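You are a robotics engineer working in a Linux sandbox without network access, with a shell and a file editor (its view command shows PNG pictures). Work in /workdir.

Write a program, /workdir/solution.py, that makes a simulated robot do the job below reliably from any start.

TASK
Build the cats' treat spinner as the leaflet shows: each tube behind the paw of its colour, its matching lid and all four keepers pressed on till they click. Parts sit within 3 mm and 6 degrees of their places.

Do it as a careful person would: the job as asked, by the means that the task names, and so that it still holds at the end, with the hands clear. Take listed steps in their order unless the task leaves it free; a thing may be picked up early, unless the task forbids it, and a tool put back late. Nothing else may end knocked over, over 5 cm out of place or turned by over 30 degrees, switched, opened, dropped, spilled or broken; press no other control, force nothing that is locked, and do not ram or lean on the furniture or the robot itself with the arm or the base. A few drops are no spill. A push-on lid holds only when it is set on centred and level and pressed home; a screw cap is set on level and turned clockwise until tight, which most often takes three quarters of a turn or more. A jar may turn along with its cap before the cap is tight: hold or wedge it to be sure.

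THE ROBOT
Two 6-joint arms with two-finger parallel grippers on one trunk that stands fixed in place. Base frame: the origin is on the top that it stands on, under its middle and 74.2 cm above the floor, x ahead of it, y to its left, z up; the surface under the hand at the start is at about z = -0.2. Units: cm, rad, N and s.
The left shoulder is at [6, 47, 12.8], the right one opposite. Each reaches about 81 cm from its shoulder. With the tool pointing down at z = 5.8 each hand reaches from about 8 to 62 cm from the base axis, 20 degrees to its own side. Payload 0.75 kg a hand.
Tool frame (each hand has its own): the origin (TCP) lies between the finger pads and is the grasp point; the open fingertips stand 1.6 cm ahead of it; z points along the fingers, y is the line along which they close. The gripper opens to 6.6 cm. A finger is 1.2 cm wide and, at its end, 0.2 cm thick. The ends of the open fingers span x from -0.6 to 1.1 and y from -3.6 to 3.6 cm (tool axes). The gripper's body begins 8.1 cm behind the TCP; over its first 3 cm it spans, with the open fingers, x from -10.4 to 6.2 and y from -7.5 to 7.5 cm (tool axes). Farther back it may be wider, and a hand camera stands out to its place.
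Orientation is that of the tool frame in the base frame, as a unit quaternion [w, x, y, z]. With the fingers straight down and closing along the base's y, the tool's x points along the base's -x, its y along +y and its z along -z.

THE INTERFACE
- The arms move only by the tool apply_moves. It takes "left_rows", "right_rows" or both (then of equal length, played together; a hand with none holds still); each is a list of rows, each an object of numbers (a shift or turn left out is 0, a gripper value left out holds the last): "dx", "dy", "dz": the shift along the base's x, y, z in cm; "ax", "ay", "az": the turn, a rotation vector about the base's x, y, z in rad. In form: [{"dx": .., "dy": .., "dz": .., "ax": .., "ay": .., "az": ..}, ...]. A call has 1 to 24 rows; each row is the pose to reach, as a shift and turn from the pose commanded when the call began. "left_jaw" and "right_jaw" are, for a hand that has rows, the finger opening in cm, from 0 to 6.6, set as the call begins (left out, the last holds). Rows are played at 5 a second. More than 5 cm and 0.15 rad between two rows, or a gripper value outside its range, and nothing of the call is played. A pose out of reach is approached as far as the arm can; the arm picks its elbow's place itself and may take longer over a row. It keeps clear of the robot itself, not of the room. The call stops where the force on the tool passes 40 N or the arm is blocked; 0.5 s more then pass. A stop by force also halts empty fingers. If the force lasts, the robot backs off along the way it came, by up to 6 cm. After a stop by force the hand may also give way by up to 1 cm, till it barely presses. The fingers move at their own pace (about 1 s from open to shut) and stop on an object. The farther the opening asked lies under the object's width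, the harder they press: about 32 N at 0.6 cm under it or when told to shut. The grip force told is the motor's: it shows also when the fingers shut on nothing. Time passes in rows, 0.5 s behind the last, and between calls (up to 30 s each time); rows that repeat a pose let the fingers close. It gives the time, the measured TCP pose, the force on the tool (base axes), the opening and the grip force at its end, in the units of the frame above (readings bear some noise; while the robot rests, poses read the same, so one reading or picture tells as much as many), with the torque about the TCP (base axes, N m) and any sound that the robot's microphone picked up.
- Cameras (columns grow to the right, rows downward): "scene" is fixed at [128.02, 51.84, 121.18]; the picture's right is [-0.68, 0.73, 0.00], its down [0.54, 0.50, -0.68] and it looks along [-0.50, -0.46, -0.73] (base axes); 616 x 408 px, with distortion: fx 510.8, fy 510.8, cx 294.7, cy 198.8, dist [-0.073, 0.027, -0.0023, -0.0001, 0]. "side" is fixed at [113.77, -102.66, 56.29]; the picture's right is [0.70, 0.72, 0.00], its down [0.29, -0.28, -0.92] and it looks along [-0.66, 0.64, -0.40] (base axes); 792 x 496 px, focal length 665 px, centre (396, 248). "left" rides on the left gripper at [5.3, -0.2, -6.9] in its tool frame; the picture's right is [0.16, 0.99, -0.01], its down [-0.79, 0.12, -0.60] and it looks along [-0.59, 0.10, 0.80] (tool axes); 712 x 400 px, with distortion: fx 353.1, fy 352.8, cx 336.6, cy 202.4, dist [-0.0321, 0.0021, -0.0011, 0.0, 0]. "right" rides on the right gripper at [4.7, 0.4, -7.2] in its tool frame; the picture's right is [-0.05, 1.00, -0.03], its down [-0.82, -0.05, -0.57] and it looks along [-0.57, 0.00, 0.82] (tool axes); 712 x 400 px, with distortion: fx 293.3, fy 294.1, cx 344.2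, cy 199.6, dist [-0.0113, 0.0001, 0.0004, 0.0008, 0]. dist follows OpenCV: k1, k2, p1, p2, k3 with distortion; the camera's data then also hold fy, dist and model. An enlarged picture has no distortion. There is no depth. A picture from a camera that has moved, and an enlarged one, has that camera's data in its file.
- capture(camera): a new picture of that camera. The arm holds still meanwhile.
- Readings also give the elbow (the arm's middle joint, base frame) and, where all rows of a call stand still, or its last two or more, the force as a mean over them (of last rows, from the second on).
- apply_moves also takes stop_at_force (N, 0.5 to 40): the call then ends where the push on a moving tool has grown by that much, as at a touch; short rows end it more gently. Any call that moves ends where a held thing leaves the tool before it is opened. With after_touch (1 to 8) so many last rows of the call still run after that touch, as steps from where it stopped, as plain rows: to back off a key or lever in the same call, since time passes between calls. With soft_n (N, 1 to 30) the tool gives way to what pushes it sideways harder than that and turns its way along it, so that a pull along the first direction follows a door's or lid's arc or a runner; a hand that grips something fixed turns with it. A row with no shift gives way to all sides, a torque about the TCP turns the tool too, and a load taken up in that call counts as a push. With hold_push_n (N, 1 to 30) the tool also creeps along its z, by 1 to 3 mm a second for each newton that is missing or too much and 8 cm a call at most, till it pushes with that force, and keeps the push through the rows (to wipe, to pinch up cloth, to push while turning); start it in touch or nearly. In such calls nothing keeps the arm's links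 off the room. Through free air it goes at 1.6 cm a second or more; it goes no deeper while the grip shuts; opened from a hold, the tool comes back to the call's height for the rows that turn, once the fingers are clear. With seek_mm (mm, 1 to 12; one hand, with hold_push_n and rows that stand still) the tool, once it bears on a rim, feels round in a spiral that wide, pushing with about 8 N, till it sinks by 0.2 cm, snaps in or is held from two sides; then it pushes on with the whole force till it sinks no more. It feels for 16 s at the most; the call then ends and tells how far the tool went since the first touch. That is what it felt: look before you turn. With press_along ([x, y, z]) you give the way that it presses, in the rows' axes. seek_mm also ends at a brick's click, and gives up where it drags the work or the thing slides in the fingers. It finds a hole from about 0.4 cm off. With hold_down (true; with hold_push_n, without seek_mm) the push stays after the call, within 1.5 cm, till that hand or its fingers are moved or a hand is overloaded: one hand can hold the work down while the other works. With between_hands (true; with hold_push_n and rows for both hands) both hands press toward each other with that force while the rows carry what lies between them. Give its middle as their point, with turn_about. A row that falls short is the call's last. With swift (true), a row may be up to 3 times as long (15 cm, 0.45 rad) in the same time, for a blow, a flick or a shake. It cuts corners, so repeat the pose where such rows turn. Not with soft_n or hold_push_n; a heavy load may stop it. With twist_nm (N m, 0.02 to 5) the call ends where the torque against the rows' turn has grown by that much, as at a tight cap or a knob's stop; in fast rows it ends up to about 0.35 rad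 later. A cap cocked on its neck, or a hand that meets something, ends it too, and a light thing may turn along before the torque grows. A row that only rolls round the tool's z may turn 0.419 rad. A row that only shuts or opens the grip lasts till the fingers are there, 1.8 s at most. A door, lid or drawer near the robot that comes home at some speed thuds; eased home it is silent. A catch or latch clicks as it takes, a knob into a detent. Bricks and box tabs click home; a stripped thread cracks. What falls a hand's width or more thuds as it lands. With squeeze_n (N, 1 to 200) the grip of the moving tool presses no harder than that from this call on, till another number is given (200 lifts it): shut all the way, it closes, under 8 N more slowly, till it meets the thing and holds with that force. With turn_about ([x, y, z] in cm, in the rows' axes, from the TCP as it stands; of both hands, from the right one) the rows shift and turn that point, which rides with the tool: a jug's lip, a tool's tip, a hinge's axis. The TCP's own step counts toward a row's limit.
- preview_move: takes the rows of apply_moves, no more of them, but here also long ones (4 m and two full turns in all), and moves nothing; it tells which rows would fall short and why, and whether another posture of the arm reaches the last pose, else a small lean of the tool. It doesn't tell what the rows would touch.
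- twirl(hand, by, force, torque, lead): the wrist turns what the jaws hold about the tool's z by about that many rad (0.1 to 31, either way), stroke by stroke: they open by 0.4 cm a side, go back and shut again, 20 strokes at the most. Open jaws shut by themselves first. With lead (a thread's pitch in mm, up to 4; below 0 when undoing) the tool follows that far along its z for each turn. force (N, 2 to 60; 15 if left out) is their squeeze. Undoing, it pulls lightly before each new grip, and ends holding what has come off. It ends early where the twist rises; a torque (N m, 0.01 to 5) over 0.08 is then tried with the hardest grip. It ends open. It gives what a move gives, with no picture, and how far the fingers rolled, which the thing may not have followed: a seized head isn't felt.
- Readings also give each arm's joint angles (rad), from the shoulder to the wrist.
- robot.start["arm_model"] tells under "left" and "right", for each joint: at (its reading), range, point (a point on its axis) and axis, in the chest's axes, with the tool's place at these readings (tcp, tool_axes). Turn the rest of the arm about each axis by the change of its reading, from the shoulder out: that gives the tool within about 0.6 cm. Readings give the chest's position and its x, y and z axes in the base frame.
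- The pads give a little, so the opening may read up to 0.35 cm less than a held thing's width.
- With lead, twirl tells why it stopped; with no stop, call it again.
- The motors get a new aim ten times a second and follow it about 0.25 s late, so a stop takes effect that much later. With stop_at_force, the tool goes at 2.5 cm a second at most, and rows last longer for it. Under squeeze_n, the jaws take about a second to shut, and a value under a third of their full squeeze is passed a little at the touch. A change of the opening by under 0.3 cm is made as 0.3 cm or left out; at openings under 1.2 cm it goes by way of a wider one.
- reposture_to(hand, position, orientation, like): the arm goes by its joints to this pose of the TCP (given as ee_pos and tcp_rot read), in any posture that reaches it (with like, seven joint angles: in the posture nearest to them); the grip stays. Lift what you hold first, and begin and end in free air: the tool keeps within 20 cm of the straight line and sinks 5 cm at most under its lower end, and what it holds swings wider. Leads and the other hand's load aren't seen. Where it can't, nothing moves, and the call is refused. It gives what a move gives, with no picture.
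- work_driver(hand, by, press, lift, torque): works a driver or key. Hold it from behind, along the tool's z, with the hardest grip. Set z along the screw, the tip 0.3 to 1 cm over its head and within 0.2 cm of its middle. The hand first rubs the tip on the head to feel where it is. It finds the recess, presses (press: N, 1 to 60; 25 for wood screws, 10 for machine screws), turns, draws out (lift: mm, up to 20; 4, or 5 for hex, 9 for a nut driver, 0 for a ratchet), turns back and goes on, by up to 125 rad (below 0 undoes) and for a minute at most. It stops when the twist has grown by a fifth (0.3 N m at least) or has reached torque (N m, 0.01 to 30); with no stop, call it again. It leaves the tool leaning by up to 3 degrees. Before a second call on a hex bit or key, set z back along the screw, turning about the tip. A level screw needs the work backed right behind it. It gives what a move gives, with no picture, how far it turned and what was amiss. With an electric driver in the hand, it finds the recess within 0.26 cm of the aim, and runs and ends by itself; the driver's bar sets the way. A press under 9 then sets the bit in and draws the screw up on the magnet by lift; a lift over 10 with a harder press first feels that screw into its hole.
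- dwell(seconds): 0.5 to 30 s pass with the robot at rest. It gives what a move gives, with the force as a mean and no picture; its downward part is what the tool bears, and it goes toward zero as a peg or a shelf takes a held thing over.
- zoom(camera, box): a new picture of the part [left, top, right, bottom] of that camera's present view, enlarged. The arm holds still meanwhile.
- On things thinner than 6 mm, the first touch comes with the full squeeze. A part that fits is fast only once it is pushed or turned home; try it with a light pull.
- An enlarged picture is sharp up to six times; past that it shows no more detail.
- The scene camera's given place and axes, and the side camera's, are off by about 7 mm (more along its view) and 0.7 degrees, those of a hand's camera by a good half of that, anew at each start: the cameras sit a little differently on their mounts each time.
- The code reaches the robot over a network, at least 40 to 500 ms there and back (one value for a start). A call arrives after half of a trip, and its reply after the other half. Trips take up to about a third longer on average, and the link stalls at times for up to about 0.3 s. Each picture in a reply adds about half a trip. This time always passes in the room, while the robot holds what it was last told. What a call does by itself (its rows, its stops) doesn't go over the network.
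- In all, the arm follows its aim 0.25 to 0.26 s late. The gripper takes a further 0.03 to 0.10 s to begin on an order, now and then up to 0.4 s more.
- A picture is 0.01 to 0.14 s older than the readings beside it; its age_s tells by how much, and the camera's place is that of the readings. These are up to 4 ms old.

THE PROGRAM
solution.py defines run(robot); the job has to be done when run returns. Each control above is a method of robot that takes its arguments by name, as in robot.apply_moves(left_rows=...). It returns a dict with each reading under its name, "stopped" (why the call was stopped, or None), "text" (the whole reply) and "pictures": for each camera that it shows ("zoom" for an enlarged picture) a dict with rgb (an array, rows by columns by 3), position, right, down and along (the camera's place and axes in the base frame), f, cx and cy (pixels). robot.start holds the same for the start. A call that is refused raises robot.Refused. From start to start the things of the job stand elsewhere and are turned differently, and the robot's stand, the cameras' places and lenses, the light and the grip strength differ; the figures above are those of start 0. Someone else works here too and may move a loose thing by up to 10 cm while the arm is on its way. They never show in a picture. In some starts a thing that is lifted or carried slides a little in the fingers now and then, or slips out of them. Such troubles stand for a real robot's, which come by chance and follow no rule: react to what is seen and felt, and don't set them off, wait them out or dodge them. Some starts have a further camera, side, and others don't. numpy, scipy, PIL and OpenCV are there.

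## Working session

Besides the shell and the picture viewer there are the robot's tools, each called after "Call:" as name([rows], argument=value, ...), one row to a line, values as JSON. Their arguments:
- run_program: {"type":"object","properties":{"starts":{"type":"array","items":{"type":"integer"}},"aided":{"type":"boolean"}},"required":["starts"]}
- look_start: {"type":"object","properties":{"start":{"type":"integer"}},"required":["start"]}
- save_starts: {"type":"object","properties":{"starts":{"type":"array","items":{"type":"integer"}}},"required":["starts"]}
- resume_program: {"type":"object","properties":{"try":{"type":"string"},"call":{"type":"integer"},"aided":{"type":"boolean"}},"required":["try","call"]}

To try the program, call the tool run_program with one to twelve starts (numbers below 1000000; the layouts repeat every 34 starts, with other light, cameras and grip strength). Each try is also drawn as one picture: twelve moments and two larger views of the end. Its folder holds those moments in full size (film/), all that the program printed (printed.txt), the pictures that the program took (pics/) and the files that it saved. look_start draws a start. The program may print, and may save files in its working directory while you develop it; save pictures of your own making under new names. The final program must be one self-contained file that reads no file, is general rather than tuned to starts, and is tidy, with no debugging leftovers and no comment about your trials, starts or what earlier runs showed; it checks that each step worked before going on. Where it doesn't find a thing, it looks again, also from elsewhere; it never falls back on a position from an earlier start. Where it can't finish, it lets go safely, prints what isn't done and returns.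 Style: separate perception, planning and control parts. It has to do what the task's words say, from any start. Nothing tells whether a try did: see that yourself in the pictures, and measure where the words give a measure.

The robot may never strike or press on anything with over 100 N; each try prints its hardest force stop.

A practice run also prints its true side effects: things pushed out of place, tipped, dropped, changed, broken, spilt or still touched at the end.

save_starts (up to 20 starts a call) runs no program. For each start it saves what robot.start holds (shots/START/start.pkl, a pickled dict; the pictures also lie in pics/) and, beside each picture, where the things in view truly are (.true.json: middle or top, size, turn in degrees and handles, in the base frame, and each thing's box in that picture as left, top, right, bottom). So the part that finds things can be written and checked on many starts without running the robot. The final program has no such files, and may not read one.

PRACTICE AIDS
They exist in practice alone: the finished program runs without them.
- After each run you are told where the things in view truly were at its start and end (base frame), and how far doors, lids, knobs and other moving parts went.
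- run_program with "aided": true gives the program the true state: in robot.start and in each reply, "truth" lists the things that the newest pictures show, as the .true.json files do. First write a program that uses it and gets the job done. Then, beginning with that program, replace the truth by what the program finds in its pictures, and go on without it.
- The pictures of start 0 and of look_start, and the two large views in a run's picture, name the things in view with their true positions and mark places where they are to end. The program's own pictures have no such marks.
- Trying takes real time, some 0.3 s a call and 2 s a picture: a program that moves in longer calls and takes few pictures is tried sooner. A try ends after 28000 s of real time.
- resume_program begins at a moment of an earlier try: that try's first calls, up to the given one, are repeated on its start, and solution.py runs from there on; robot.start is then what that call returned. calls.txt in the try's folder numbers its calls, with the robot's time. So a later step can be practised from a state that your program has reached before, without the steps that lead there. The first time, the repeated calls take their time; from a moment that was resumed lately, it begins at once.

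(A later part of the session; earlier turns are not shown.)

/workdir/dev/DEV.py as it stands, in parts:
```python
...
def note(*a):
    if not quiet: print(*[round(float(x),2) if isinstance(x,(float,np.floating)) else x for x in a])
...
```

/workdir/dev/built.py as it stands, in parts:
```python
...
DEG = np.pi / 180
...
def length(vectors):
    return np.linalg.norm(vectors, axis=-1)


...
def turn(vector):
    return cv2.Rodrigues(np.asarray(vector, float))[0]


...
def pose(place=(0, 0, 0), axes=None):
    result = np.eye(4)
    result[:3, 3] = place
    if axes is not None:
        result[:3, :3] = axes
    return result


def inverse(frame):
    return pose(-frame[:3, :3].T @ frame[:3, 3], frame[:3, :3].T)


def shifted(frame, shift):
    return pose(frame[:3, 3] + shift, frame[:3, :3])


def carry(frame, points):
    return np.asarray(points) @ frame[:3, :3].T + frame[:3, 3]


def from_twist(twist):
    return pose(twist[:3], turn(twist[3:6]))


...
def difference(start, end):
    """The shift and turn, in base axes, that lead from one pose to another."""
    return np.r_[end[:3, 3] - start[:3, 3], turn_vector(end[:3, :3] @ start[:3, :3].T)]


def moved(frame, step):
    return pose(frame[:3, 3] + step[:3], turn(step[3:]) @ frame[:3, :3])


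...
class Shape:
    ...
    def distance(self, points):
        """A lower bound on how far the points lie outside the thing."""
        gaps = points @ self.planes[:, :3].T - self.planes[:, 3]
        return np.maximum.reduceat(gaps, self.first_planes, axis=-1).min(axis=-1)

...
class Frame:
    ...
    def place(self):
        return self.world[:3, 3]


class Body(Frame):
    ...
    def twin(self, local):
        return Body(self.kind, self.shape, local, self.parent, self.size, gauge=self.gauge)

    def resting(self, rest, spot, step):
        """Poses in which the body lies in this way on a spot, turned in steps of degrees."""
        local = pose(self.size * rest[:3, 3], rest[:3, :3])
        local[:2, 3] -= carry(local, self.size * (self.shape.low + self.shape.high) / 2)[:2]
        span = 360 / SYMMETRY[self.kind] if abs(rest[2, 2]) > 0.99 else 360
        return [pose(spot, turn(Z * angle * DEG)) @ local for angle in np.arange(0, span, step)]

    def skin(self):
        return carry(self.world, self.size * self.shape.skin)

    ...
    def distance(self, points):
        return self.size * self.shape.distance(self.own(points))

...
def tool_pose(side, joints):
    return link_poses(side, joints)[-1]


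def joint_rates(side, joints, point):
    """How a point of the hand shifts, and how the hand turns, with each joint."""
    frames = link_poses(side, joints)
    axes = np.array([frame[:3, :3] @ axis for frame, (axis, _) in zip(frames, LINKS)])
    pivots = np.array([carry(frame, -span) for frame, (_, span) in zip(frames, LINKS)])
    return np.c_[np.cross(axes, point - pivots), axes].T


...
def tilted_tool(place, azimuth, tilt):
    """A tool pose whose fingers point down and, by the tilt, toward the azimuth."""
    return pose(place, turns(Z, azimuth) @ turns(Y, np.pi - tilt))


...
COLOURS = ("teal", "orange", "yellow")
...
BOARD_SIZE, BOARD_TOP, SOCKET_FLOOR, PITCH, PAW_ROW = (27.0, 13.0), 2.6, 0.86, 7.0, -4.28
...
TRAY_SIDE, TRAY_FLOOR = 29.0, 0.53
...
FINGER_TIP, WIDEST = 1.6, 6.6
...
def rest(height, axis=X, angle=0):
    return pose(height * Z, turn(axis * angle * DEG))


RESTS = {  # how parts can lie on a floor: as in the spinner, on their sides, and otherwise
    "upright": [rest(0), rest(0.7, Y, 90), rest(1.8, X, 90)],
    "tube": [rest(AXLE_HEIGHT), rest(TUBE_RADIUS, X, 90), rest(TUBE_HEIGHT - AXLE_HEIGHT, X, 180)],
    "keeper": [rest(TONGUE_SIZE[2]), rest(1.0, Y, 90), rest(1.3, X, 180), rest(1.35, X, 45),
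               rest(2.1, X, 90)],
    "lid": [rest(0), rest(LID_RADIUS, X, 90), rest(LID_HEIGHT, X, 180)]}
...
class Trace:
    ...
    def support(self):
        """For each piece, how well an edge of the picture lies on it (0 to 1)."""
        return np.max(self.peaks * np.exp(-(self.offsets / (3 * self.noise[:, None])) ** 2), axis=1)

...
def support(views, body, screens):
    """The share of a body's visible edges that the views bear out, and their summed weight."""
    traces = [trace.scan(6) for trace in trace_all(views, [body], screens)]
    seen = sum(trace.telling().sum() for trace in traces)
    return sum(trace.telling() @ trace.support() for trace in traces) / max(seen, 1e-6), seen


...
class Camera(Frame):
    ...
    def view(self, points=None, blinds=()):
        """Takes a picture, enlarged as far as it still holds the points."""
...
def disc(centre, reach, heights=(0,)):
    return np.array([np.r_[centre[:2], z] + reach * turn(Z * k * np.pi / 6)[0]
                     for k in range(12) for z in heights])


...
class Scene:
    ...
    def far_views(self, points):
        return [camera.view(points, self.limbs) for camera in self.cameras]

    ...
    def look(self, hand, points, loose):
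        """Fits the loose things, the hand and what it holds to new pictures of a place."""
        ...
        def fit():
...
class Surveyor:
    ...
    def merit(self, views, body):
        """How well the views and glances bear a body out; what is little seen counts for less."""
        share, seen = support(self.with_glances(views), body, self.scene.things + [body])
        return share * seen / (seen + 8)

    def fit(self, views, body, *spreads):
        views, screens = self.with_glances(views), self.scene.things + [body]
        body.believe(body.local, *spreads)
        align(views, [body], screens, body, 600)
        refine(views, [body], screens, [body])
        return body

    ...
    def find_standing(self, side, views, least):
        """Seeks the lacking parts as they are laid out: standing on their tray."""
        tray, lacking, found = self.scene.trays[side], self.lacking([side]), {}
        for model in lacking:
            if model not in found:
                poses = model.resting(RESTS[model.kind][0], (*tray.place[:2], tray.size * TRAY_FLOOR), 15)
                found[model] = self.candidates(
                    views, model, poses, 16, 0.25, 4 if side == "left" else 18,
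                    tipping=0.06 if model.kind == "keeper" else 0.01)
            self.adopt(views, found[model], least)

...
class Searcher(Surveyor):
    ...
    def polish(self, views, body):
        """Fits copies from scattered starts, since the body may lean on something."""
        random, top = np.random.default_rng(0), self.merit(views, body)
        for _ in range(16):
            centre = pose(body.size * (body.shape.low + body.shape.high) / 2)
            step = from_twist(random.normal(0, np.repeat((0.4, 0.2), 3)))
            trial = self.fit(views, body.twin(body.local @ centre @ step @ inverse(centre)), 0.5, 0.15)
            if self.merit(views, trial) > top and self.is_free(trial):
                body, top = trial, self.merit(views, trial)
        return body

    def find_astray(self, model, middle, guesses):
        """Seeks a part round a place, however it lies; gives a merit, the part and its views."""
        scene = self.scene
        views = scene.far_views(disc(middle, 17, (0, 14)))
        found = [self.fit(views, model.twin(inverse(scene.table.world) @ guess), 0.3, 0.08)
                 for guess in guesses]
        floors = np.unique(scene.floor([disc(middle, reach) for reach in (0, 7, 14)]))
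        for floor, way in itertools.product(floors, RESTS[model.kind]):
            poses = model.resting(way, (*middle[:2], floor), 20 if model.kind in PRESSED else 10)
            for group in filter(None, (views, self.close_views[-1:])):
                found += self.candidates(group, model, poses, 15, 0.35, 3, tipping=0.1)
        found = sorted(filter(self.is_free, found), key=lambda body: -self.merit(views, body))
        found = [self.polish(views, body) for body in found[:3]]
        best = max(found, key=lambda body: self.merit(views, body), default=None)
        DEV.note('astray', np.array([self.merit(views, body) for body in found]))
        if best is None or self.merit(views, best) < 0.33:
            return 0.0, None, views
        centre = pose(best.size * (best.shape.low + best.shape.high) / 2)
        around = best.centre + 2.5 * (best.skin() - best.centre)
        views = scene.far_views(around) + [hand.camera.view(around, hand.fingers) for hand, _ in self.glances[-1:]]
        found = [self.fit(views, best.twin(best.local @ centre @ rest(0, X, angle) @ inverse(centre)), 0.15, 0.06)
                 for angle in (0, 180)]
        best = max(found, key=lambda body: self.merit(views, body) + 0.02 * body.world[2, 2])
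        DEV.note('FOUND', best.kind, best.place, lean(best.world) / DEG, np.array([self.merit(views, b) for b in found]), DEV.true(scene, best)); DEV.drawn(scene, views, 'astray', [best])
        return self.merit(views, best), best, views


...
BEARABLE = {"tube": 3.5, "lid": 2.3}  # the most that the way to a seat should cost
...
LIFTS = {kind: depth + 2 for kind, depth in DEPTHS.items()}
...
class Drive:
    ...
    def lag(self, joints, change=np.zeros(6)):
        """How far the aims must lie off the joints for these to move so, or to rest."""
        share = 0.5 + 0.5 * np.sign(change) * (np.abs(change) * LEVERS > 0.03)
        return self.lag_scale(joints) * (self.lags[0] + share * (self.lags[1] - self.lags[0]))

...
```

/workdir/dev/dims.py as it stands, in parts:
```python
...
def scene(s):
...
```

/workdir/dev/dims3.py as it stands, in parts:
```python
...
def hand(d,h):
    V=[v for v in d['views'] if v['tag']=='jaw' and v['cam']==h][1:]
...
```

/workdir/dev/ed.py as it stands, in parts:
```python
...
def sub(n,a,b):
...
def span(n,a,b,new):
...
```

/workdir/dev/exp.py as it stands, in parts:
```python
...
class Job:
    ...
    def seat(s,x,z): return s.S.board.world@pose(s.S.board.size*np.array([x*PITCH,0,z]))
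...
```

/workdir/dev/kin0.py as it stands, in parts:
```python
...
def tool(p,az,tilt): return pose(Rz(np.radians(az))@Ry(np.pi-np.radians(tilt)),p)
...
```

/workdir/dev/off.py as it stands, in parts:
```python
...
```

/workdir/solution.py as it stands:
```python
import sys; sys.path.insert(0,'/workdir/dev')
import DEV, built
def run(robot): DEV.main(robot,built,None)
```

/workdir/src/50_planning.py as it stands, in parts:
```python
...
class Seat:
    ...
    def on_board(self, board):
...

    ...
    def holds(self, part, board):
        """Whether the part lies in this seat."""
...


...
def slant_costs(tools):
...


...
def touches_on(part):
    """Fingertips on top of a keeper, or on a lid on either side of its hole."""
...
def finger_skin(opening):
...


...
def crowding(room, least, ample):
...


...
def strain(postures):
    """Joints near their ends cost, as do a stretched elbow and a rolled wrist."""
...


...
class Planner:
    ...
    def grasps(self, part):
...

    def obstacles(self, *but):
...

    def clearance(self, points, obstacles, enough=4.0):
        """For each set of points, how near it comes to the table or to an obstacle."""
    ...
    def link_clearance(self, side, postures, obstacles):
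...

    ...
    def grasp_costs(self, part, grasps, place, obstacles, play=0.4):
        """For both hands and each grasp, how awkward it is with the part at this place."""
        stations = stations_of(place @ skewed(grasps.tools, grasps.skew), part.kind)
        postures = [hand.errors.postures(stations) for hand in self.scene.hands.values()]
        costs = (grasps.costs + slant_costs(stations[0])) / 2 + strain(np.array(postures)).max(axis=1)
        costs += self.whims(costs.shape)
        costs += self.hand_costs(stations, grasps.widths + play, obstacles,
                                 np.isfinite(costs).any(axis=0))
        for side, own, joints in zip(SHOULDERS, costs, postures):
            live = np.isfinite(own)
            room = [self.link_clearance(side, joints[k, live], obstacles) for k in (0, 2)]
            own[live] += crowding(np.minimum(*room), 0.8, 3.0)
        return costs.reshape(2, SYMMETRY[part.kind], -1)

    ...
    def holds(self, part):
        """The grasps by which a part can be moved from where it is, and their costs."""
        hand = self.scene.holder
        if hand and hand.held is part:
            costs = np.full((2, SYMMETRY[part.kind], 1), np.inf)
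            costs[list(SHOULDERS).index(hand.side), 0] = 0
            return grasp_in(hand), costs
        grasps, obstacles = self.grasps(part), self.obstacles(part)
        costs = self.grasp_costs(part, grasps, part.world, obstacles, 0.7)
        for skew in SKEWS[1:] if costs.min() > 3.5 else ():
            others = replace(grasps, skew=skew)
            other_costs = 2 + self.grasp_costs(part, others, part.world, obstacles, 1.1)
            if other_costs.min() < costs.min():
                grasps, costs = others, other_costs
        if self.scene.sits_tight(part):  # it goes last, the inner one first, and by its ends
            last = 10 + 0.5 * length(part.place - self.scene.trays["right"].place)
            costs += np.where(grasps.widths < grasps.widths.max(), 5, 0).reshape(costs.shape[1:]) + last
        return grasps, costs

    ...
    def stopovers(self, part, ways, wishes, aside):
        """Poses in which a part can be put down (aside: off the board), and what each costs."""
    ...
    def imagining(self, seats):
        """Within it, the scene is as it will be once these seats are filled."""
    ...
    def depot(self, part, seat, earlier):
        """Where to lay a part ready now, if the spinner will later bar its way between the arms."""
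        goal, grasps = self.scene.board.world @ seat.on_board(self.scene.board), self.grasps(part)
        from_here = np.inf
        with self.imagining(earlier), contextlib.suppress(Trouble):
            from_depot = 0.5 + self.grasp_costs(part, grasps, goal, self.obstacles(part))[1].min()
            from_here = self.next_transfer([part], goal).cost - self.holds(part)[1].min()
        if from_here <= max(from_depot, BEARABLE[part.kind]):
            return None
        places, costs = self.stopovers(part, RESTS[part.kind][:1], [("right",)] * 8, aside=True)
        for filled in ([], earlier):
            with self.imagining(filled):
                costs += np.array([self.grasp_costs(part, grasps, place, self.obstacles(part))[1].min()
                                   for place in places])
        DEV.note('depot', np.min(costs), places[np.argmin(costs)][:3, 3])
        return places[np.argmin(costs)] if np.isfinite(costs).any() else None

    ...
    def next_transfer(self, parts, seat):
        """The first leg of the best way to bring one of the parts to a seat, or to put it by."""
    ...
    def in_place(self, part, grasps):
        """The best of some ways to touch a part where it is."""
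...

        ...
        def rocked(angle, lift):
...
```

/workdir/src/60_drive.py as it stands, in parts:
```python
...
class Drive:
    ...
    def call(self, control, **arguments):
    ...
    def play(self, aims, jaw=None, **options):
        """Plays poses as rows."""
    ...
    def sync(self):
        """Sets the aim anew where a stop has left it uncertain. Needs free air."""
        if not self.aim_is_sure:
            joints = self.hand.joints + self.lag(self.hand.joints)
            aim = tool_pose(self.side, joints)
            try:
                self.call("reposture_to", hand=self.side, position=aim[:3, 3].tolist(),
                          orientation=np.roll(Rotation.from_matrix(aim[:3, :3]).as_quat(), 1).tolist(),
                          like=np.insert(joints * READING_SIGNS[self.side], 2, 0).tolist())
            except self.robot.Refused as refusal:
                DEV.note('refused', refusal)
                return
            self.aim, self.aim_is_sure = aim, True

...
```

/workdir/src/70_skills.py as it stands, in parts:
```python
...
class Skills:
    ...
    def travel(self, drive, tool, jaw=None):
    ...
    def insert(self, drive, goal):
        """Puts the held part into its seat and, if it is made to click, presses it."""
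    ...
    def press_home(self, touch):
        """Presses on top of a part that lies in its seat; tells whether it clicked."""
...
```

```bash
cd /workdir/src; cat 80_*; cat ../dev/sum; cat ../dev/DEV.py | wc -l
```

```text
# ======================================================================================
# The job
# ======================================================================================

SEARCH_GRID = [np.array([x, y, 0.0]) for x in (34, 59) for y in (-55, -28, -1, 26)]


class Job:
    STEPS, PRESSES = 24, 3  # the most that are spent on one seat
    SLIDES = 4  # the most that are spent on bringing the board within reach
    SETBACKS = 50  # the most troubles and vain looks for parts in all

    def __init__(self, robot):
        self.robot, self.scene = robot, Scene(robot)
        self.searcher, self.planner = Searcher(self.scene), Planner(self.scene)
        self.skills = Skills(robot, self.scene, self.planner)
        self.seats, self.errands, self.board_origin, self.slides_left = [], [], None, self.SLIDES
        self.fumbles = self.unfound = self.setbacks = 0

    def find_board(self, surveyor):
        for swing in (0, 0.3, 0.6):
            if swing:
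                self.skills.swing_out(swing)
            if any(surveyor.find_board(WORK_CENTRE + shift * Y) for shift in (0, -25, 25)):
                return
        raise Trouble("the board is not to be seen")

    def survey(self):
        scene, skills, surveyor = self.scene, self.skills, Surveyor(self.scene)
        skills.get_ready()
        self.find_board(surveyor)
        surveyor.find_rest()
        for side, thing in itertools.product(SHOULDERS, (None, scene.board)):
            skills.glance_at(side, (thing or scene.trays[side]).place, surveyor)
        skills.park()
        self.seats = leaflet_seats(scene.board, surveyor.complete())
        self.board_origin = scene.board.world
        self.errands = [seat for seat in self.seats if seat.kind in BEARABLE]
        DEV.note('size', scene.board.size, [s.tone for s in self.seats[4:7]], 'lacking', [m.kind for m in surveyor.lacking()])

    def take_stock(self):
        """Brings the seats into line with where the parts were last seen."""
        scene = self.scene
        for seat in self.seats:
            if seat.base and not seat.base.part or seat.part not in scene.things:
                seat.part, seat.clicked = None, False
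            elif not seat.clicked and not seat.holds(seat.part, scene.board):
                DEV.note('UNSEATED', seat.kind, seat.part.local[:3, 3], lean(seat.part.local))
                seat.part.attach(scene.table, seat.part.world)
                seat.part = None
            if not seat.part and (not seat.base or seat.base.part):
                for part in scene.loose_parts:
                    if seat.holds(part, scene.board):
                        seat.part = part
                        part.attach(seat.frame(scene.board).parent, part.world)

    def next_seat(self):
        """The first seat that needs work, unless a step of the leaflet before it has failed."""
        self.take_stock()
        if self.setbacks >= self.SETBACKS:
            return None
        self.errands = [seat for seat in self.errands if seat.steps < self.STEPS // 2]
        if self.errands:
            return self.errands[0]
        for _, row in itertools.groupby(self.seats, lambda seat: seat.kind):
            row = list(row)
            for seat in row:
                if not seat.done and seat.steps < self.STEPS and seat.presses < self.PRESSES:
                    return seat
            if not all(seat.part for seat in row):
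                break
        return None

    def search(self, seat):
        """Looks for each missing part where it was last, then all over the table."""
        scene, searcher = self.scene, self.searcher
        for model in searcher.lacking():
            guesses = [part.world for part in scene.lost[::-1] if part.shape is model.shape]
            last = guesses[0][:3, 3] * (1, 1, 0) if guesses else scene.board.place
            if seat.takes(model) and not seat.part and seat not in self.errands:
                guesses += [seat.frame(scene.board).world @ rest(height) for height in range(4)]
            best = (0.0, None, [])
            for middle in [last, *sorted(SEARCH_GRID, key=lambda spot: length(spot - last))]:
                searcher.glances = []
                for side in sorted(SHOULDERS, key=lambda side: -length(SHOULDERS[side] - middle)):
                    self.skills.glance_at(side, middle, searcher)
                best = max(best, searcher.find_astray(model, middle, guesses), key=lambda find: find[0])
                if best[0] > 0.55:
                    break
                self.setbacks += 1
            searcher.glances = []
            if best[0] > 0.43:
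                searcher.adopt(best[2], [best[1]], 0)
        self.unfound = len(searcher.lacking())
        if not self.has_part_for(seat):
            seat.steps += self.STEPS // 2
        self.skills.park()

    def has_part_for(self, seat):
        return seat.part or any(map(seat.takes, self.scene.loose_parts))

    def recover(self):
        scene, before = self.scene, self.scene.board.place
        self.skills.retreat()
        self.searcher.check()
        if length(scene.board.place - before) > 1.5:
            self.slides_left = self.SLIDES
        if scene.holder:
            self.searcher.find_held(scene.holder)

    def choose(self, seat):
        """The next transfer: toward the seat, or out of its way."""
        scene, place = self.scene, seat.frame(self.scene.board).world
        if scene.holder:
            parts = [scene.holder.held]
        else:
            strays = [part for part in scene.loose_parts if scene.board.distance(part.centre * (1, 1, 0)) < 0.5]
            parts = strays[:1] or list(filter(seat.takes, scene.loose_parts))
        direct = seat.takes(parts[0]) and (self.fumbles < 2 or not scene.holder)
        try:
            return self.planner.next_transfer(parts, place if direct else None)
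        except Trouble:
            scene.distrust(parts)
            raise

    def fill(self, seat):
        """Picks a part for the seat, or brings the one in hand a stage further."""
        scene, skills, transfer = self.scene, self.skills, self.choose(seat)
        drive = skills.drives[transfer.side]
        parent = seat.frame(scene.board).parent if transfer.final else scene.table
        goal = Frame(inverse(parent.world) @ transfer.goal, parent)
        if not scene.holder:
            self.fumbles = 0
            skills.pick(transfer)
        elif transfer.final:
            skills.insert(drive, goal)
            seat.part, seat.clicked = transfer.part, drive.clicked
            skills.release(drive, parent)
        else:
            skills.set_down(drive, goal)

    def lay_ready(self, seat):
        """Brings the seat's part a stage nearer to its depot, if it needs one."""
        scene, planner = self.scene, self.planner
        part = scene.holder.held if scene.holder else next(filter(seat.takes, scene.loose_parts))
        if seat.depot is None:
            seat.depot = planner.depot(part, seat, self.seats[:self.seats.index(seat)])
        if seat.depot is None or length(part.place - seat.depot[:3, 3]) < 2 and not scene.holder:
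            self.errands.remove(seat)
            return
        try:
            transfer = planner.next_transfer([part], seat.depot)
        except Trouble:
            self.errands.remove(seat)
            return
        if scene.holder:
            self.skills.set_down(self.skills.drives[transfer.side], Frame(transfer.goal))
        else:
            self.skills.pick(transfer)

    def advance(self, seat):
        """Takes the next step toward finishing a seat."""
        missing = len(self.searcher.lacking()) > self.unfound or not self.has_part_for(seat)
        if missing and not self.scene.holder:
            self.search(seat)
        elif self.slides_left and not self.scene.holder:
            slide = self.planner.board_transfer(self.board_origin)
            self.slides_left = self.slides_left - 1 if slide else 0
            if slide:
                self.skills.slide_board(slide)
        elif seat in self.errands:
            self.lay_ready(seat)
        elif seat.part:
            seat.presses += 1
            seat.clicked = self.skills.press_home(self.planner.in_place(seat.part, touches_on(seat.part)))
        else:
            self.fill(seat)

    def work(self):
        """Takes step after step; after trouble, and at the end, it looks everything over."""
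        shaken, inspected, last = False, False, None
        while (seat := self.next_seat()) or not inspected:
            DEV.checkpoint(self)
            inspected = seat is None
            if seat is not last:
                self.planner.doubt, last = 0, seat
            try:
                if shaken or inspected:
                    self.recover()
                else:
                    seat.steps += 1
                    self.advance(seat)
                shaken = False
            except (Trouble, self.robot.Refused) as trouble:
                print(f"Trouble: {trouble}.")
                self.skills.let_swing_back()
                shaken = not shaken
                self.fumbles += 1
                self.setbacks += 1
                self.planner.doubt += 1

    def finish(self):
        """Puts down what is still held, takes the hands away and tells what is not done."""
        scene, skills = self.scene, self.skills
        with contextlib.suppress(Trouble, self.robot.Refused):
            if scene.holder:
                transfer = self.planner.next_transfer([scene.holder.held], None)
                skills.set_down(skills.drives[transfer.side], Frame(transfer.goal))
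        with contextlib.suppress(Trouble, self.robot.Refused):
            if scene.holder:
                skills.release(skills.drives[scene.holder.side], scene.table)
        with contextlib.suppress(Trouble, self.robot.Refused):
            skills.park()
        for seat in self.seats:
            if not seat.done:
                name = f"the {seat.tone} {seat.kind}" if seat.tone in COLOURS else f"one {seat.kind}"
                print(f"Not done: {name} {'has not clicked' if seat.part else 'is not in place'}.")


def run(robot):
    job = Job(robot)
    try:
        job.survey()
    except (Trouble, robot.Refused) as trouble:
        print(f"Not done: nothing is built, since {trouble}.")
        return
    job.work()
    job.finish()
#!/usr/bin/env python3
"""sum RUN : one short account for each start of a run"""
import sys,glob,re
run=sys.argv[1] if sys.argv[1:] else sorted(glob.glob('/workdir/runs/*'))[-1].split('/')[-1][:3]
for d in sorted(glob.glob(f'/workdir/runs/{run}*')):
    out=[]; look=ck=0
    for l in open(d+'/log.txt'):
        l=re.sub(r'(?<![0-9])0\.','.',re.sub(r' +',' ',l.strip())).replace('[ ','[').replace(' ]',']'); w=l.split()
        if not w: continue
        if w[0] in('look','drawn'): look=w[1]
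        elif w[0]=='==': ck=w[2]
        elif w[0]=='GRIP': out.append(f"{w[1][0]}{w[3][0].upper()}{float(w[5]):.0f}"+('' if w[-1]=='True' else '>'))
        elif w[0]=='press': out[-1]+=f"p{w[1]}"+('' if w[2]=='True' else 'NO')
        elif w[0]=='BLOCKED': out[-1]+=f'!B{look}'
        elif w[0]=='WIDE': out[-1]+=f'!W{int(look)+1}'
        elif w[0]=='size': out.append(f's={w[1]}'+l.split('lacking')[1].replace(' []',''))
        elif w[0]=='Not': out.append('-'+w[4][0])
        elif w[0]=='camera' and float(max(re.findall(r'\.\d+',l.split(']')[0])))<.8: out.append(l)
        elif w[0] in('Trouble:','WEED','GONE','FOUND','UNSEATED','held','follow','END','refused','LEAN','SWUNG') or 'Error' in w[0] or 'built.' in w[0]: out.append(f'\n   [c{ck} l{look}] {l[:150]}\n  ' if w[0]!='END' else l)
        elif w[0]=='>' and 'snap' not in l and int(w[1])>3 and not l.endswith(' N'): out.append(f"<{w[1]}:{l.split(' w ')[1][:70]}>")
    t=re.sub(r'\n +\n','\n',' '.join(out)); t=re.sub(r'np.float64\((.?\...)\d*\)',r'\1',t); print(d.split('/')[-1],t if len(t)<1500 else t[:1200]+' ..... '+t[-300:])
85
```

```bash
cd /workdir/src; awk 'length>100 && $0 !~ /^ *DEV\./ {print FILENAME":"FNR": "$0}' *; ls -la ../data/p[01].txt; cat ../dev/ed.py ../dev/build.py; cat ../dev/DEV.py
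```

```text
35_robot_model.py:143:         twin.tool, twin.camera, *twin.fingers = map(copy.copy, [self.tool, self.camera, *self.fingers])
40_scene.py:93:         return part in self.stuck or (part.kind == "keeper" and in_holder and abs(place[0, 0]) > 0.9)
40_scene.py:134:         shares, weights = np.transpose([support(views, body, self.things) for body in self.landmarks])
40_scene.py:332:                 poses = model.resting(RESTS[model.kind][0], (*tray.place[:2], tray.size * TRAY_FLOOR), 15)
40_scene.py:440:             self.fit(views, part, *(((0.3, 0.3, 0.05), (0.03, 0.03, 0.1)) if loose else (0.15, 0.03)))
40_scene.py:471:             trial = self.fit(views, body.twin(body.local @ centre @ step @ inverse(centre)), 0.5, 0.15)
40_scene.py:495:         views = scene.far_views(around) + [hand.camera.view(around, hand.fingers) for hand, _ in self.glances[-1:]]
40_scene.py:496:         found = [self.fit(views, best.twin(best.local @ centre @ rest(0, X, angle) @ inverse(centre)), 0.15, 0.06)
50_planning.py:140:         found.append((tool @ pose(-FINGER_TIP * Z), board.size * (PITCH - 1.5), 2 * tilt ** 2 + 0.6 * abs(k)))
50_planning.py:269:         costs = (grasps.costs + slant_costs(stations[0])) / 2 + strain(np.array(postures)).max(axis=1)
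50_planning.py:304:             costs += np.where(grasps.widths < grasps.widths.max(), 5, 0).reshape(costs.shape[1:]) + last
50_planning.py:382:                 costs += np.array([self.grasp_costs(part, grasps, place, self.obstacles(part))[1].min()
50_planning.py:442:             costs[tuple(batch.T)] += crowding(self.link_clearance(hand.side, postures, tall), 1.2, 3.5)
50_planning.py:471:         ways = np.array([[moved(board.world, share * step) for step in steps] for share in (0, 0.5, 1)])
50_planning.py:498:         tools = np.array([tilted_tool(place, azimuth, tilt) @ pose(-hand.camera.local[:3, 3] - far * sight)
50_planning.py:502:         costs = strain(postures) + crowding(room, 3, 4) + choices[:, 0] + 0.03 * np.abs(choices[:, 1] - 34)
50_planning.py:511:         return float(openings[np.minimum((openings - width) / 2, room + 2 * (room > room[0] - 0.01)).argmax()])
50_planning.py:522:             tools = [rocked(angle, 0.9) for angle in angles] @ inverse(hand.held.world) @ hand.tool.world
60_drive.py:30:         self.clicked |= any(sound in self.reply["text"].partition("heard")[2] for sound in ("snap", "click"))
60_drive.py:40:             rows = [dict(zip(("dx", "dy", "dz", "ax", "ay", "az"), difference(self.aim, aim).tolist()))
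60_drive.py:69:                           orientation=np.roll(Rotation.from_matrix(aim[:3, :3]).as_quat(), 1).tolist(),
60_drive.py:83:             rows = 1 + int(max(length(np.diff(way, axis=0)).sum() / pace, np.abs(change).max() / 0.12))
60_drive.py:84:             aims.extend(at + self.lag(at, change) for at in np.linspace(start, end, rows + 1)[bool(aims):])
60_drive.py:89:             self.lags = np.clip(np.sort(self.lags, axis=0), self.USUAL_LAGS - 0.015, self.USUAL_LAGS + 0.015)
60_drive.py:109:                 self.WEIGHTS[:, None] * joint_rates(self.side, self.hand.joints, carry(here, point)))
70_skills.py:115:         scene.look(hand, disc(place, 15) if thing is scene.board else disc(place, 8, (0, 16)), loose)
80_job.py:87:                 best = max(best, searcher.find_astray(model, middle, guesses), key=lambda find: find[0])
80_job.py:117:             strays = [part for part in scene.loose_parts if scene.board.distance(part.centre * (1, 1, 0)) < 0.5]
80_job.py:175:             seat.clicked = self.skills.press_home(self.planner.in_place(seat.part, touches_on(seat.part)))
80_job.py:216:                 name = f"the {seat.tone} {seat.kind}" if seat.tone in COLOURS else f"one {seat.kind}"
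-rw-r--r-- 1 agent agent 620 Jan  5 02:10 ../data/p0.txt
-rw-r--r-- 1 agent agent 615 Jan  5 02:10 ../data/p1.txt
import glob
def F(n): return glob.glob(f'/workdir/src/{n}_*.py')[0]
def sub(n,a,b):
    s=open(F(n)).read(); assert s.count(a)==1,(n,a,s.count(a)); open(F(n),'w').write(s.replace(a,b))
def span(n,a,b,new):
    s=open(F(n)).read(); assert s.count(a)==1,(n,a,s.count(a)); i=s.index(a); j=s.index(b,i+1) if b else len(s); open(F(n),'w').write(s[:i]+new+s[j:])
"""build.py dev [run call] | final"""
import glob,sys,re
src='\n\n'.join(open(f).read() for f in sorted(glob.glob('/workdir/src/*.py')))
open('/workdir/dev/built.py','w').write(src.replace('import cv2\n','import cv2, DEV\n',1))
if sys.argv[1]=='final':
    open('/workdir/solution.py','w').write(''.join(l for l in src.splitlines(True) if not l.lstrip().startswith('DEV.')))
elif sys.argv[1]=='dev':
    res=(sys.argv[2],int(sys.argv[3])) if sys.argv[3:] else None
    open('/workdir/solution.py','w').write(f"import sys; sys.path.insert(0,'/workdir/dev')\nimport DEV, built\ndef run(robot): DEV.main(robot,built,{res})\n")
import numpy as np, cv2, sys, os, time, pickle, traceback, glob
cv2.setNumThreads(1); np.set_printoptions(precision=2,suppress=True,linewidth=200)
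LIMIT=3000; G=None; mono=False; quiet=False; count=0; verbose=False; truth=None; T0=time.time(); simt=0; calls=0; robot=None
N={'spinner board':'board','slotted upright':'upright','treat tube':'tube','black keeper':'keeper','tube lid':'lid'}
def note(*a):
    if not quiet: print(*[round(float(x),2) if isinstance(x,(float,np.floating)) else x for x in a])
def extra(r):
    return ' | '.join(l for l in r['text'].split('\n') if not l.startswith(('t:','left_','right_','chest','left joints allow','right joints allow')))
def called(drive,control,args):
    global truth,simt
    r=drive.reply; truth=r.get('truth',truth); simt=r['t']; e=extra(r)
    if e or verbose: note('   >',calls,r['t'],control,{k:(len(v) if 'rows' in k else v) for k,v in args.items() if k not in('position','orientation','like')},drive.hand.reading[:3,3],'F',r[drive.side+'_force'],'w',drive.hand.width,e)
def true(scene,body):
    if not truth: return ''
    tb=[t for t in truth if t['name']=='spinner board']; c=[t for t in truth if N.get(t['name'])==body.kind]
    if not tb or not c: return ''
    tb=tb[0]; off=scene.board.centre-tb['centre']; t=min(c,key=lambda t:np.linalg.norm(body.centre-off-t['centre']))
    return f"TRUE err {body.centre-off-t['centre']} tilt {t['tilt']} foot,top {(np.array(t['foot_top_z'])-tb['foot_top_z'][0])/tb['size'][0]*27}"
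def miss(scene,hand,goal):
    e=G['to_twist'](G['inverse'](goal.world)@hand.held.world)
    note('  part-goal',e[:3],e[3:]*57,'grip',G['to_twist'](G['pose'](-G['PAD'])@hand.grip.local)*[1,1,1,57,57,57],'base lean',G['lean'](goal.world)*57,true(scene,hand.held))
def looked(scene,hand,views,loose,own):
    global count
    from lib import overlay,montage
    count+=1; bodies=scene.landmarks+([hand.held] if hand.held else [])
    focus=[b for b in loose if hasattr(b,'shape')]+([hand.held] if hand.held else [])
    note(f'  look {count} c{calls} t={simt:.0f} own {own:.2f} tool',hand.tool.offset()[:3],*[f"{b.kind} {np.array([G['support']([v],b,scene.things)[0] for v in views])}"+(f" moved {np.linalg.norm(b.offset()[:3]):.2f}" if np.linalg.norm(b.offset()[:3])>.1 else '') for b in focus])
    os.makedirs('look',exist_ok=True)
    montage([overlay(G,v,bodies,scene.things) for v in views],3,f'look/{count:03d}.jpg')
def drawn(scene,views,name,more=[]):
    global count
    from lib import overlay,montage
    count+=1; os.makedirs('look',exist_ok=True); note('  drawn',count,name)
    montage([overlay(G,v,scene.things+more,scene.things+more) for v in views],3,f'look/{count:03d}.jpg')
class Proxy:
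    def __init__(s,r): s._r=r; s.start=dict(r.start,pictures={k:v for k,v in r.start['pictures'].items() if not(mono and k=='side')}); s.Refused=r.Refused
    def __getattr__(s,n):
        f=getattr(s._r,n)
        def g(**k):
            global calls,truth,zooms
            zooms+=n=='zoom'
            if time.time()-T0>LIMIT: raise TimeoutError('dev limit')
            calls+=1; r=f(**k); truth=r.get('truth',truth); return r
        return g
class P(pickle.Pickler):
    def persistent_id(s,o): return 'robot' if o is robot else None
class U(pickle.Unpickler):
    def persistent_load(s,i): return robot
job0=None; zooms=0
def tag(view): view.src=(os.getcwd(),zooms-1)
def record(*things):
    if robot is None: return
    class Q(pickle.Pickler):
        def persistent_id(s,o): return 'robot' if o is robot or (len(things)>1 and isinstance(o,G['PoseErrors'])) else None
    os.makedirs('rec',exist_ok=True); Q(open(f'rec/{count+1}.pkl','wb')).dump((*things,truth))
def pic(d,k):
    import json
    f=sorted(glob.glob(d+'/pics/*_zoom.png'),key=lambda f:int(os.path.basename(f).split('_')[0]))[k]; p=json.load(open(f[:-3]+'json')); p['rgb']=cv2.imread(f)[...,::-1]; return p
def patch(built):
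    V=built.View
    def st(s,d): src,frame,blinds=d; V.__init__(s,pic(*src),frame,blinds); s.src=src
    V.__getstate__=lambda s:(s.src,s.frame,s.blinds); V.__setstate__=st
def checkpoint(job):
    global job0; job0=job
    if robot is None: return
    os.makedirs('ckpt',exist_ok=True); P(open(f'ckpt/{calls}.pkl','wb')).dump(job); note(f'== ckpt {calls} t={simt:.0f} real {time.time()-T0:.0f}')
def main(r,built,resume=None,hook=None):
    global G,robot,calls
    patch(built); G=vars(built); robot=Proxy(r); out=sys.stdout; sys.stdout=open('log.txt','w',1)
    try:
        if resume:
            calls=resume[1]; job=U(open(sorted(glob.glob(f'/workdir/runs/*{resume[0]}*/ckpt/{calls}.pkl'))[-1],'rb')).load()
            job.scene.__dict__.setdefault('stuck',set()); job.__dict__.setdefault('setbacks',0)
            if hook: hook(job)
            else: job.work(); job.finish()
        elif hook: hook(robot)
        else: built.run(robot)
    except Exception: print(traceback.format_exc(limit=-2)); job0 and checkpoint(job0)
    note(f'END calls {calls} real {time.time()-T0:.0f} cpu {time.process_time():.0f} MB {__import__("resource").getrusage(0).ru_maxrss>>10}')
def rocked(sk,part,stroke):
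    if not truth or not verbose_rock: return
    sk.scene.cameras[-1].view(G['disc'](part.place,5,(0,5))); T=truth
    k=min([t for t in T if 'keeper' in t['name']],key=lambda t:np.linalg.norm(part.centre-t['centre'])); t=[t for t in T if 'tray' in t['name'] and t['centre'][1]<0][0]
    print(f"[{G['lean'](stroke)*57.3:.0f} k{k['tilt']} t{t['tilt']} {k['centre'][2]:.1f} {t['centre'][2]:.1f} T{sk.drives['right'].reply['right_wrist_torque'][0]:.1f}]",end=' ')
verbose_rock=False
```

```bash
cd /workdir; sort -n data/p[01].txt | cut -c1-200
```

```text
0 Br[-8,0,-9] lL>:4 lR uR42:2 tL tL42 tL50:3 lL lL42 lR  55s
1 Bl[-4,3,-27] uR42:2 uR42:4 tL42:2 tL tL kR50:2 kR42:3 kR42:3 kR50:4 lL42:2 lL lL  45s
2 Br[-10,0,-27] lL> lR tL> tR tR42 tL lR lL42 lL  68s
3 Br[-6,-6,-18] lL> lR tL> tR tL42 tL lR lL42 lL  59s
4 Br[-3,-3,9] Br[-6,3,54] Br[-4,0,18] tL tL tL42> tR42 lL lL lL50:2  56s
5 Br[-4,0,0] tL> tR lL> lR tL tL50 tR lL lL42 lR  79s
6 Bl[-9,-6,54] tL tL tL42 lL lL lL42  31s
7 Br[-9,0,0] lL> lR tL tL tL50:2 lL lL42 lR  51s
8 Br[-9,0,0] lL> lR tL tL42 tL50:3 lL lL42 lR  48s
9 Br[-12,6,54] lL> lR tL tL tL50:3 lL lL lR  55s
10 Br[-2,2,-27] lL>:4 lR lL> lR tL> tR tL50:2 tL42 lR lR lL42  87s
11 Bl[-4,2,-36] uR42:3 uR50:3 tL50 tL tL kR50:2 kR42:3 lL50:2 lL lL  27s
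12 Bl[-12,-2,-9] uR50:2 tL tL tL lL lL lL42  26s
13 Br[-10,0,0] tL> tR lL>:8 lR tL tL42 tR lL lL42 lR  66s
14 Bl[-9,-2,-54] tL42 tL tL lL42 lL lL  34s
15 Br[-3,-5,0] lL42> lR lL>:4 lR lL>:4 lR tL> tR tL> tR tL> tR lR lR lR  123s
16 Br[-3,-3,27] lL lL> lR lL>:3 lR tL> tR tL> tR tL> tR lR lR lR  105s
17 Br[-4,0,-18] lL> lR lL> lR tL> tR tR tL42 lR lR lL42  63s
18 Bl[-2,3,-27] tL42 tL tL lL42 lL lL  24s
19 Br[-10,3,-45] lL> lR tL50:2 tL tL lR lL lL  46s
20 Br[-9,-5,-54] Br[-4,2,-36] tL50:2 tL tL kR:14 lL42 lL lL  36s
```

```bash
cd /workdir/dev; cp -r ../src /tmp/src_before_tidy; cat > /tmp/e1.py <<'EOF'
import sys; sys.path.insert(0,'/workdir/dev')
from ed import *
sub('35','''        twin.tool, twin.camera, *twin.fingers = map(copy.copy, [self.tool, self.camera, *self.fingers])
''','''        twin.tool, twin.camera = copy.copy(self.tool), copy.copy(self.camera)
        twin.fingers = [copy.copy(finger) for finger in self.fingers]
''')
sub('40','''        return part in self.stuck or (part.kind == "keeper" and in_holder and abs(place[0, 0]) > 0.9)
''','''        crosswise = part.kind == "keeper" and in_holder and abs(place[0, 0]) > 0.9
        return crosswise or part in self.stuck
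''')
sub('40','''        shares, weights = np.transpose([support(views, body, self.things) for body in self.landmarks])
        return (shares @ weights + 4) / (weights.sum() + 10)
''','''        shares, seen = np.transpose([support(views, body, self.things) for body in self.landmarks])
        return (shares @ seen + 4) / (seen.sum() + 10)
''')
sub('40','''        for model in lacking:
            if model not in found:
                poses = model.resting(RESTS[model.kind][0], (*tray.place[:2], tray.size * TRAY_FLOOR), 15)
''','''        middle = (*tray.place[:2], tray.size * TRAY_FLOOR)
        for model in lacking:
            if model not in found:
                poses = model.resting(RESTS[model.kind][0], middle, 15)
''')
sub('40','''            self.fit(views, part, *(((0.3, 0.3, 0.05), (0.03, 0.03, 0.1)) if loose else (0.15, 0.03)))
''','''            spreads = ((0.3, 0.3, 0.05), (0.03, 0.03, 0.1)) if loose else (0.15, 0.03)
            self.fit(views, part, *spreads)
''')
sub('10','''    def resting(self, rest, spot, step):
''','''    def tumbled(self, step):
        """A twin that is moved by a step, given in its own axes and about its centre."""
        centre = pose(self.size * (self.shape.low + self.shape.high) / 2)
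        return self.twin(self.local @ centre @ step @ inverse(centre))

    def resting(self, rest, spot, step):
''')
sub('40','''            centre = pose(body.size * (body.shape.low + body.shape.high) / 2)
            step = from_twist(random.normal(0, np.repeat((0.4, 0.2), 3)))
            trial = self.fit(views, body.twin(body.local @ centre @ step @ inverse(centre)), 0.5, 0.15)
''','''            step = from_twist(random.normal(0, np.repeat((0.4, 0.2), 3)))
            trial = self.fit(views, body.tumbled(step), 0.5, 0.15)
''')
span('40','''        centre = pose(best.size * (best.shape.low + best.shape.high) / 2)
''','''        best = max(found, key=lambda body: self.merit(views, body) + 0.02''','''        around = best.centre + 2.5 * (best.skin() - best.centre)
        views = scene.far_views(around)
        views += [hand.camera.view(around, hand.fingers) for hand, _ in self.glances[-1:]]
        found = [self.fit(views, best.tumbled(rest(0, X, angle)), 0.15, 0.06) for angle in (0, 180)]
''')
sub('50','''        found.append((tool @ pose(-FINGER_TIP * Z), board.size * (PITCH - 1.5), 2 * tilt ** 2 + 0.6 * abs(k)))
''','''        found.append((tool @ pose(-FINGER_TIP * Z), board.size * (PITCH - 1.5),
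                      2 * tilt ** 2 + 0.6 * abs(k)))
''')
sub('50','''        postures = [hand.errors.postures(stations) for hand in self.scene.hands.values()]
        costs = (grasps.costs + slant_costs(stations[0])) / 2 + strain(np.array(postures)).max(axis=1)
''','''        postures = np.array([hand.errors.postures(stations) for hand in self.scene.hands.values()])
        costs = (grasps.costs + slant_costs(stations[0])) / 2 + strain(postures).max(axis=1)
''')
sub('50','''            last = 10 + 0.5 * length(part.place - self.scene.trays["right"].place)
            costs += np.where(grasps.widths < grasps.widths.max(), 5, 0).reshape(costs.shape[1:]) + last
''','''            costs += 10 + 0.5 * length(part.place - self.scene.trays["right"].place)
            costs += 5 * (grasps.widths < grasps.widths.max()).reshape(costs.shape[1:])
''')
span('50','''        goal, grasps = self.scene.board.world @ seat.on_board''','''        DEV.note('depot\'''','''        goal, from_here = self.scene.board.world @ seat.on_board(self.scene.board), np.inf

        def right_hand_cost(place):
            return self.grasp_costs(part, self.grasps(part), place, self.obstacles(part))[1].min()

        with self.imagining(earlier), contextlib.suppress(Trouble):
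            from_depot = 0.5 + right_hand_cost(goal)
            from_here = self.next_transfer([part], goal).cost - self.holds(part)[1].min()
        if from_here <= max(from_depot, BEARABLE[part.kind]):
            return None
        places, costs = self.stopovers(part, RESTS[part.kind][:1], [("right",)] * 8, aside=True)
        for filled in ([], earlier):
            with self.imagining(filled):
                costs += np.array([right_hand_cost(place) for place in places])
''')
sub('50','''            postures = hand.errors.postures(tools[tuple(batch.T)])
            costs[tuple(batch.T)] += crowding(self.link_clearance(hand.side, postures, tall), 1.2, 3.5)
''','''            room = self.link_clearance(hand.side, hand.errors.postures(tools[tuple(batch.T)]), tall)
            costs[tuple(batch.T)] += crowding(room, 1.2, 3.5)
''')
sub('50','''        ways = np.array([[moved(board.world, share * step) for step in steps] for share in (0, 0.5, 1)])
''','''        ways = np.array([[moved(board.world, share * step) for step in steps]
                         for share in (0, 0.5, 1)])
''')
span('50','''        choices = np.array(list(itertools.product(np.arange(-5, 55, 5)''','''        return postures[costs.argmin()]''','''        tilts, ranges = (grid.ravel() for grid in np.meshgrid(np.arange(-5, 55, 5), (28, 34, 40)))
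        lens, sight = hand.camera.local[:3, 3], turn(-14 * DEG * Y) @ Z
        tools = np.array([tilted_tool(place, azimuth, tilt * DEG) @ pose(-lens - far * sight)
                          for tilt, far in zip(tilts, ranges)])
        postures = hand.errors.postures(tools)
        room = self.room(hand, postures, finger_skin(WIDEST), self.obstacles())
        costs = strain(postures) + crowding(room, 3, 4) + tilts * DEG + 0.03 * np.abs(ranges - 34)
''')
sub('50','''        room = self.clearance(carry(tool, finger_skin(openings)), self.obstacles(part), 1)
        return float(openings[np.minimum((openings - width) / 2, room + 2 * (room > room[0] - 0.01)).argmax()])
''','''        room = self.clearance(carry(tool, finger_skin(openings)), self.obstacles(part), 1)
        inside, outside = (openings - width) / 2, room + 2 * (room > room[0] - 0.01)
        return float(openings[np.minimum(inside, outside).argmax()])
''')
sub('50','''            tools = [rocked(angle, 0.9) for angle in angles] @ inverse(hand.held.world) @ hand.tool.world
            postures = hand.errors.postures(tools)
''','''            postures = hand.errors.postures([rocked(angle, 0.9) for angle in angles] @ hand.grasp)
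''')
sub('50','''np.array(ways) @ inverse(hand.held.world) @ hand.tool.world)''','''np.array(ways) @ hand.grasp)''')
sub('50','''    tools = [rest(0, Z, 360 * k / count) @ inverse(hand.held.world) @ hand.tool.world
             for k in range(count)]
''','''    tools = [rest(0, Z, 360 * k / count) @ hand.grasp for k in range(count)]
''')
sub('70','''        above = shifted(goal.world, LIFTS[hand.held.kind] * Z)
        self.travel(drive, above @ inverse(hand.held.world) @ hand.tool.world)
''','''        self.travel(drive, shifted(goal.world, LIFTS[hand.held.kind] * Z) @ hand.grasp)
''')
sub('35','''    def read(self, reply):
''','''    @property
    def grasp(self):
        """The tool's pose in the axes of the part that it holds."""
        return inverse(self.held.world) @ self.tool.world

    def read(self, reply):
''')
sub('60','''        self.clicked |= any(sound in self.reply["text"].partition("heard")[2] for sound in ("snap", "click"))
''','''        heard = self.reply["text"].partition("heard")[2]
        self.clicked |= "snap" in heard or "click" in heard
''')
sub('60','''            rows = [dict(zip(("dx", "dy", "dz", "ax", "ay", "az"), difference(self.aim, aim).tolist()))
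                    for aim in batch]
''','''            rows = [dict(zip(self.ROW, difference(self.aim, aim).tolist())) for aim in batch]
''')
sub('60','''    USUAL_LAGS = 1e-3''','''    ROW = ("dx", "dy", "dz", "ax", "ay", "az")
    USUAL_LAGS = 1e-3''')
sub('60','''            try:
                self.call("reposture_to", hand=self.side, position=aim[:3, 3].tolist(),
                          orientation=np.roll(Rotation.from_matrix(aim[:3, :3]).as_quat(), 1).tolist(),
''','''            quaternion = np.roll(Rotation.from_matrix(aim[:3, :3]).as_quat(), 1)
            try:
                self.call("reposture_to", hand=self.side, position=aim[:3, 3].tolist(),
                          orientation=quaternion.tolist(),
''')
span('60','''            rows = 1 + int(max(length(np.diff''','''        self.play(tool_pose(self.side, np.array(aims))''','''            span = length(np.diff(way, axis=0)).sum()
            steps = np.linspace(start, end, 2 + int(max(span / pace, np.abs(change).max() / 0.12)))
            aims.extend(at + self.lag(at, change) for at in steps[bool(aims):])
''')
sub('60','''            self.lags = np.clip(np.sort(self.lags, axis=0), self.USUAL_LAGS - 0.015, self.USUAL_LAGS + 0.015)
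''','''            self.lags = np.clip(np.sort(self.lags, axis=0),
                                self.USUAL_LAGS - 0.015, self.USUAL_LAGS + 0.015)
''')
sub('60','''        here = self.hand.tool.world
        return (self.WEIGHTS * difference(here @ pose(point), tool @ pose(point)),
                self.WEIGHTS[:, None] * joint_rates(self.side, self.hand.joints, carry(here, point)))
''','''        here = self.hand.tool.world @ pose(point)
        return (self.WEIGHTS * difference(here, tool @ pose(point)),
                self.WEIGHTS[:, None] * joint_rates(self.side, self.hand.joints, here[:3, 3]))
''')
sub('70','''        scene.look(hand, disc(place, 15) if thing is scene.board else disc(place, 8, (0, 16)), loose)
''','''        around = disc(place, 15) if thing is scene.board else disc(place, 8, (0, 16))
        scene.look(hand, around, loose)
''')
sub('80','''                best = max(best, searcher.find_astray(model, middle, guesses), key=lambda find: find[0])
''','''                found = searcher.find_astray(model, middle, guesses)
                best = max(best, found, key=lambda find: find[0])
''')
sub('80','''            strays = [part for part in scene.loose_parts if scene.board.distance(part.centre * (1, 1, 0)) < 0.5]
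''','''            strays = [part for part in scene.loose_parts
                      if scene.board.distance(part.centre * (1, 1, 0)) < 0.5]
''')
sub('80','''            seat.clicked = self.skills.press_home(self.planner.in_place(seat.part, touches_on(seat.part)))
''','''            touch = self.planner.in_place(seat.part, touches_on(seat.part))
            seat.clicked = self.skills.press_home(touch)
''')
sub('80','''                name = f"the {seat.tone} {seat.kind}" if seat.tone in COLOURS else f"one {seat.kind}"
                print(f"Not done: {name} {'has not clicked' if seat.part else 'is not in place'}.")
''','''                which = f"the {seat.tone}" if seat.tone in COLOURS else "one"
                fault = "has not clicked" if seat.part else "is not in place"
                print(f"Not done: {which} {seat.kind} {fault}.")
''')
EOF
python3 /tmp/e1.py && python3 build.py dev && cd ../src && awk 'length>100 && $0 !~ /^ *DEV\./ {print FILENAME":"FNR": "$0}' *; cd ../dev; python3 -c "import built"; sort -n ../data/p[01].txt | tail -13 | cut -c1-200
```

```text
13 Br[-10,0,0] tL> tR lL>:8 lR tL tL42 tR lL lL42 lR  66s
14 Bl[-9,-2,-54] tL42 tL tL lL42 lL lL  34s
15 Br[-3,-5,0] lL42> lR lL>:4 lR lL>:4 lR tL> tR tL> tR tL> tR lR lR lR  123s
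16 Br[-3,-3,27] lL lL> lR lL>:3 lR tL> tR tL> tR tL> tR lR lR lR  105s
17 Br[-4,0,-18] lL> lR lL> lR tL> tR tR tL42 lR lR lL42  63s
18 Bl[-2,3,-27] tL42 tL tL lL42 lL lL  24s
19 Br[-10,3,-45] lL> lR tL50:2 tL tL lR lL lL  46s
20 Br[-9,-5,-54] Br[-4,2,-36] tL50:2 tL tL kR:14 lL42 lL lL  36s
21 Br[-12,3,0] lL> lR tL tL42 tL42> tR lL lL42 lR  58s
22 Br[-12,-2,9] Br[-4,2,-27] tL> tR tL> tR lL>:4 lR lL>:4 lR uR:2 tL42 tR tR lL42 lR lR  142s
23 Br[-3,-2,0] lL>:4 lR tL tL tL50:3 lL lL lR  47s
24 Br[-12,4,-45] lL> lR tL> tR tL42 tL kR:16 lR lL42 lL  67s
25 Br[-12,4,54] tL> tR lL> lR tL tL42 tR lL lL42 lR  75s
```

```bash
cd /workdir; while pgrep -f t_plan.py >/dev/null; do sleep 5; done; sort -n data/p[01].txt | tail -8 | cut -c1-200; grep -c . data/p[01].txt; grep -l -E 'FAILED|!!|Trace' data/p[01].txt; cat solution.py
```

```text
26 Br[-12,3,9] lL> lR tL tL tL> tR lL lL lR  68s
27 Bl[-8,3,-45] uR:3 tL50:2 tL tL kR:2 lL42 lL lL  45s
28 Br[-12,0,0] lL> lR tL tL tL> tR lL lL lR  54s
29 Br[-12,-2,-9] lL> lR tL tL42:2 tL> tR lL lL42 lR  86s
30 Br[-4,0,0] lL> lR uR42:2 tL tL42 tL> tR lL lL42 lR  61s
31 Br[-12,2,-45] lL42>:4 lR tL> tR tL42 tL kR:17 lR lL42 lL  58s
32 Br[-9,-2,-45] lL>:5 lR lL> lR tL> tR tR42:2 tL lR lR lL  87s
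33 Bl[-2,-3,-27] tL42 tL tL kR>:16 kR>:19 lL42 lL lL  35s
data/p0.txt:17
data/p1.txt:17
import sys; sys.path.insert(0,'/workdir/dev')
import DEV, built
def run(robot): DEV.main(robot,built,None)
```

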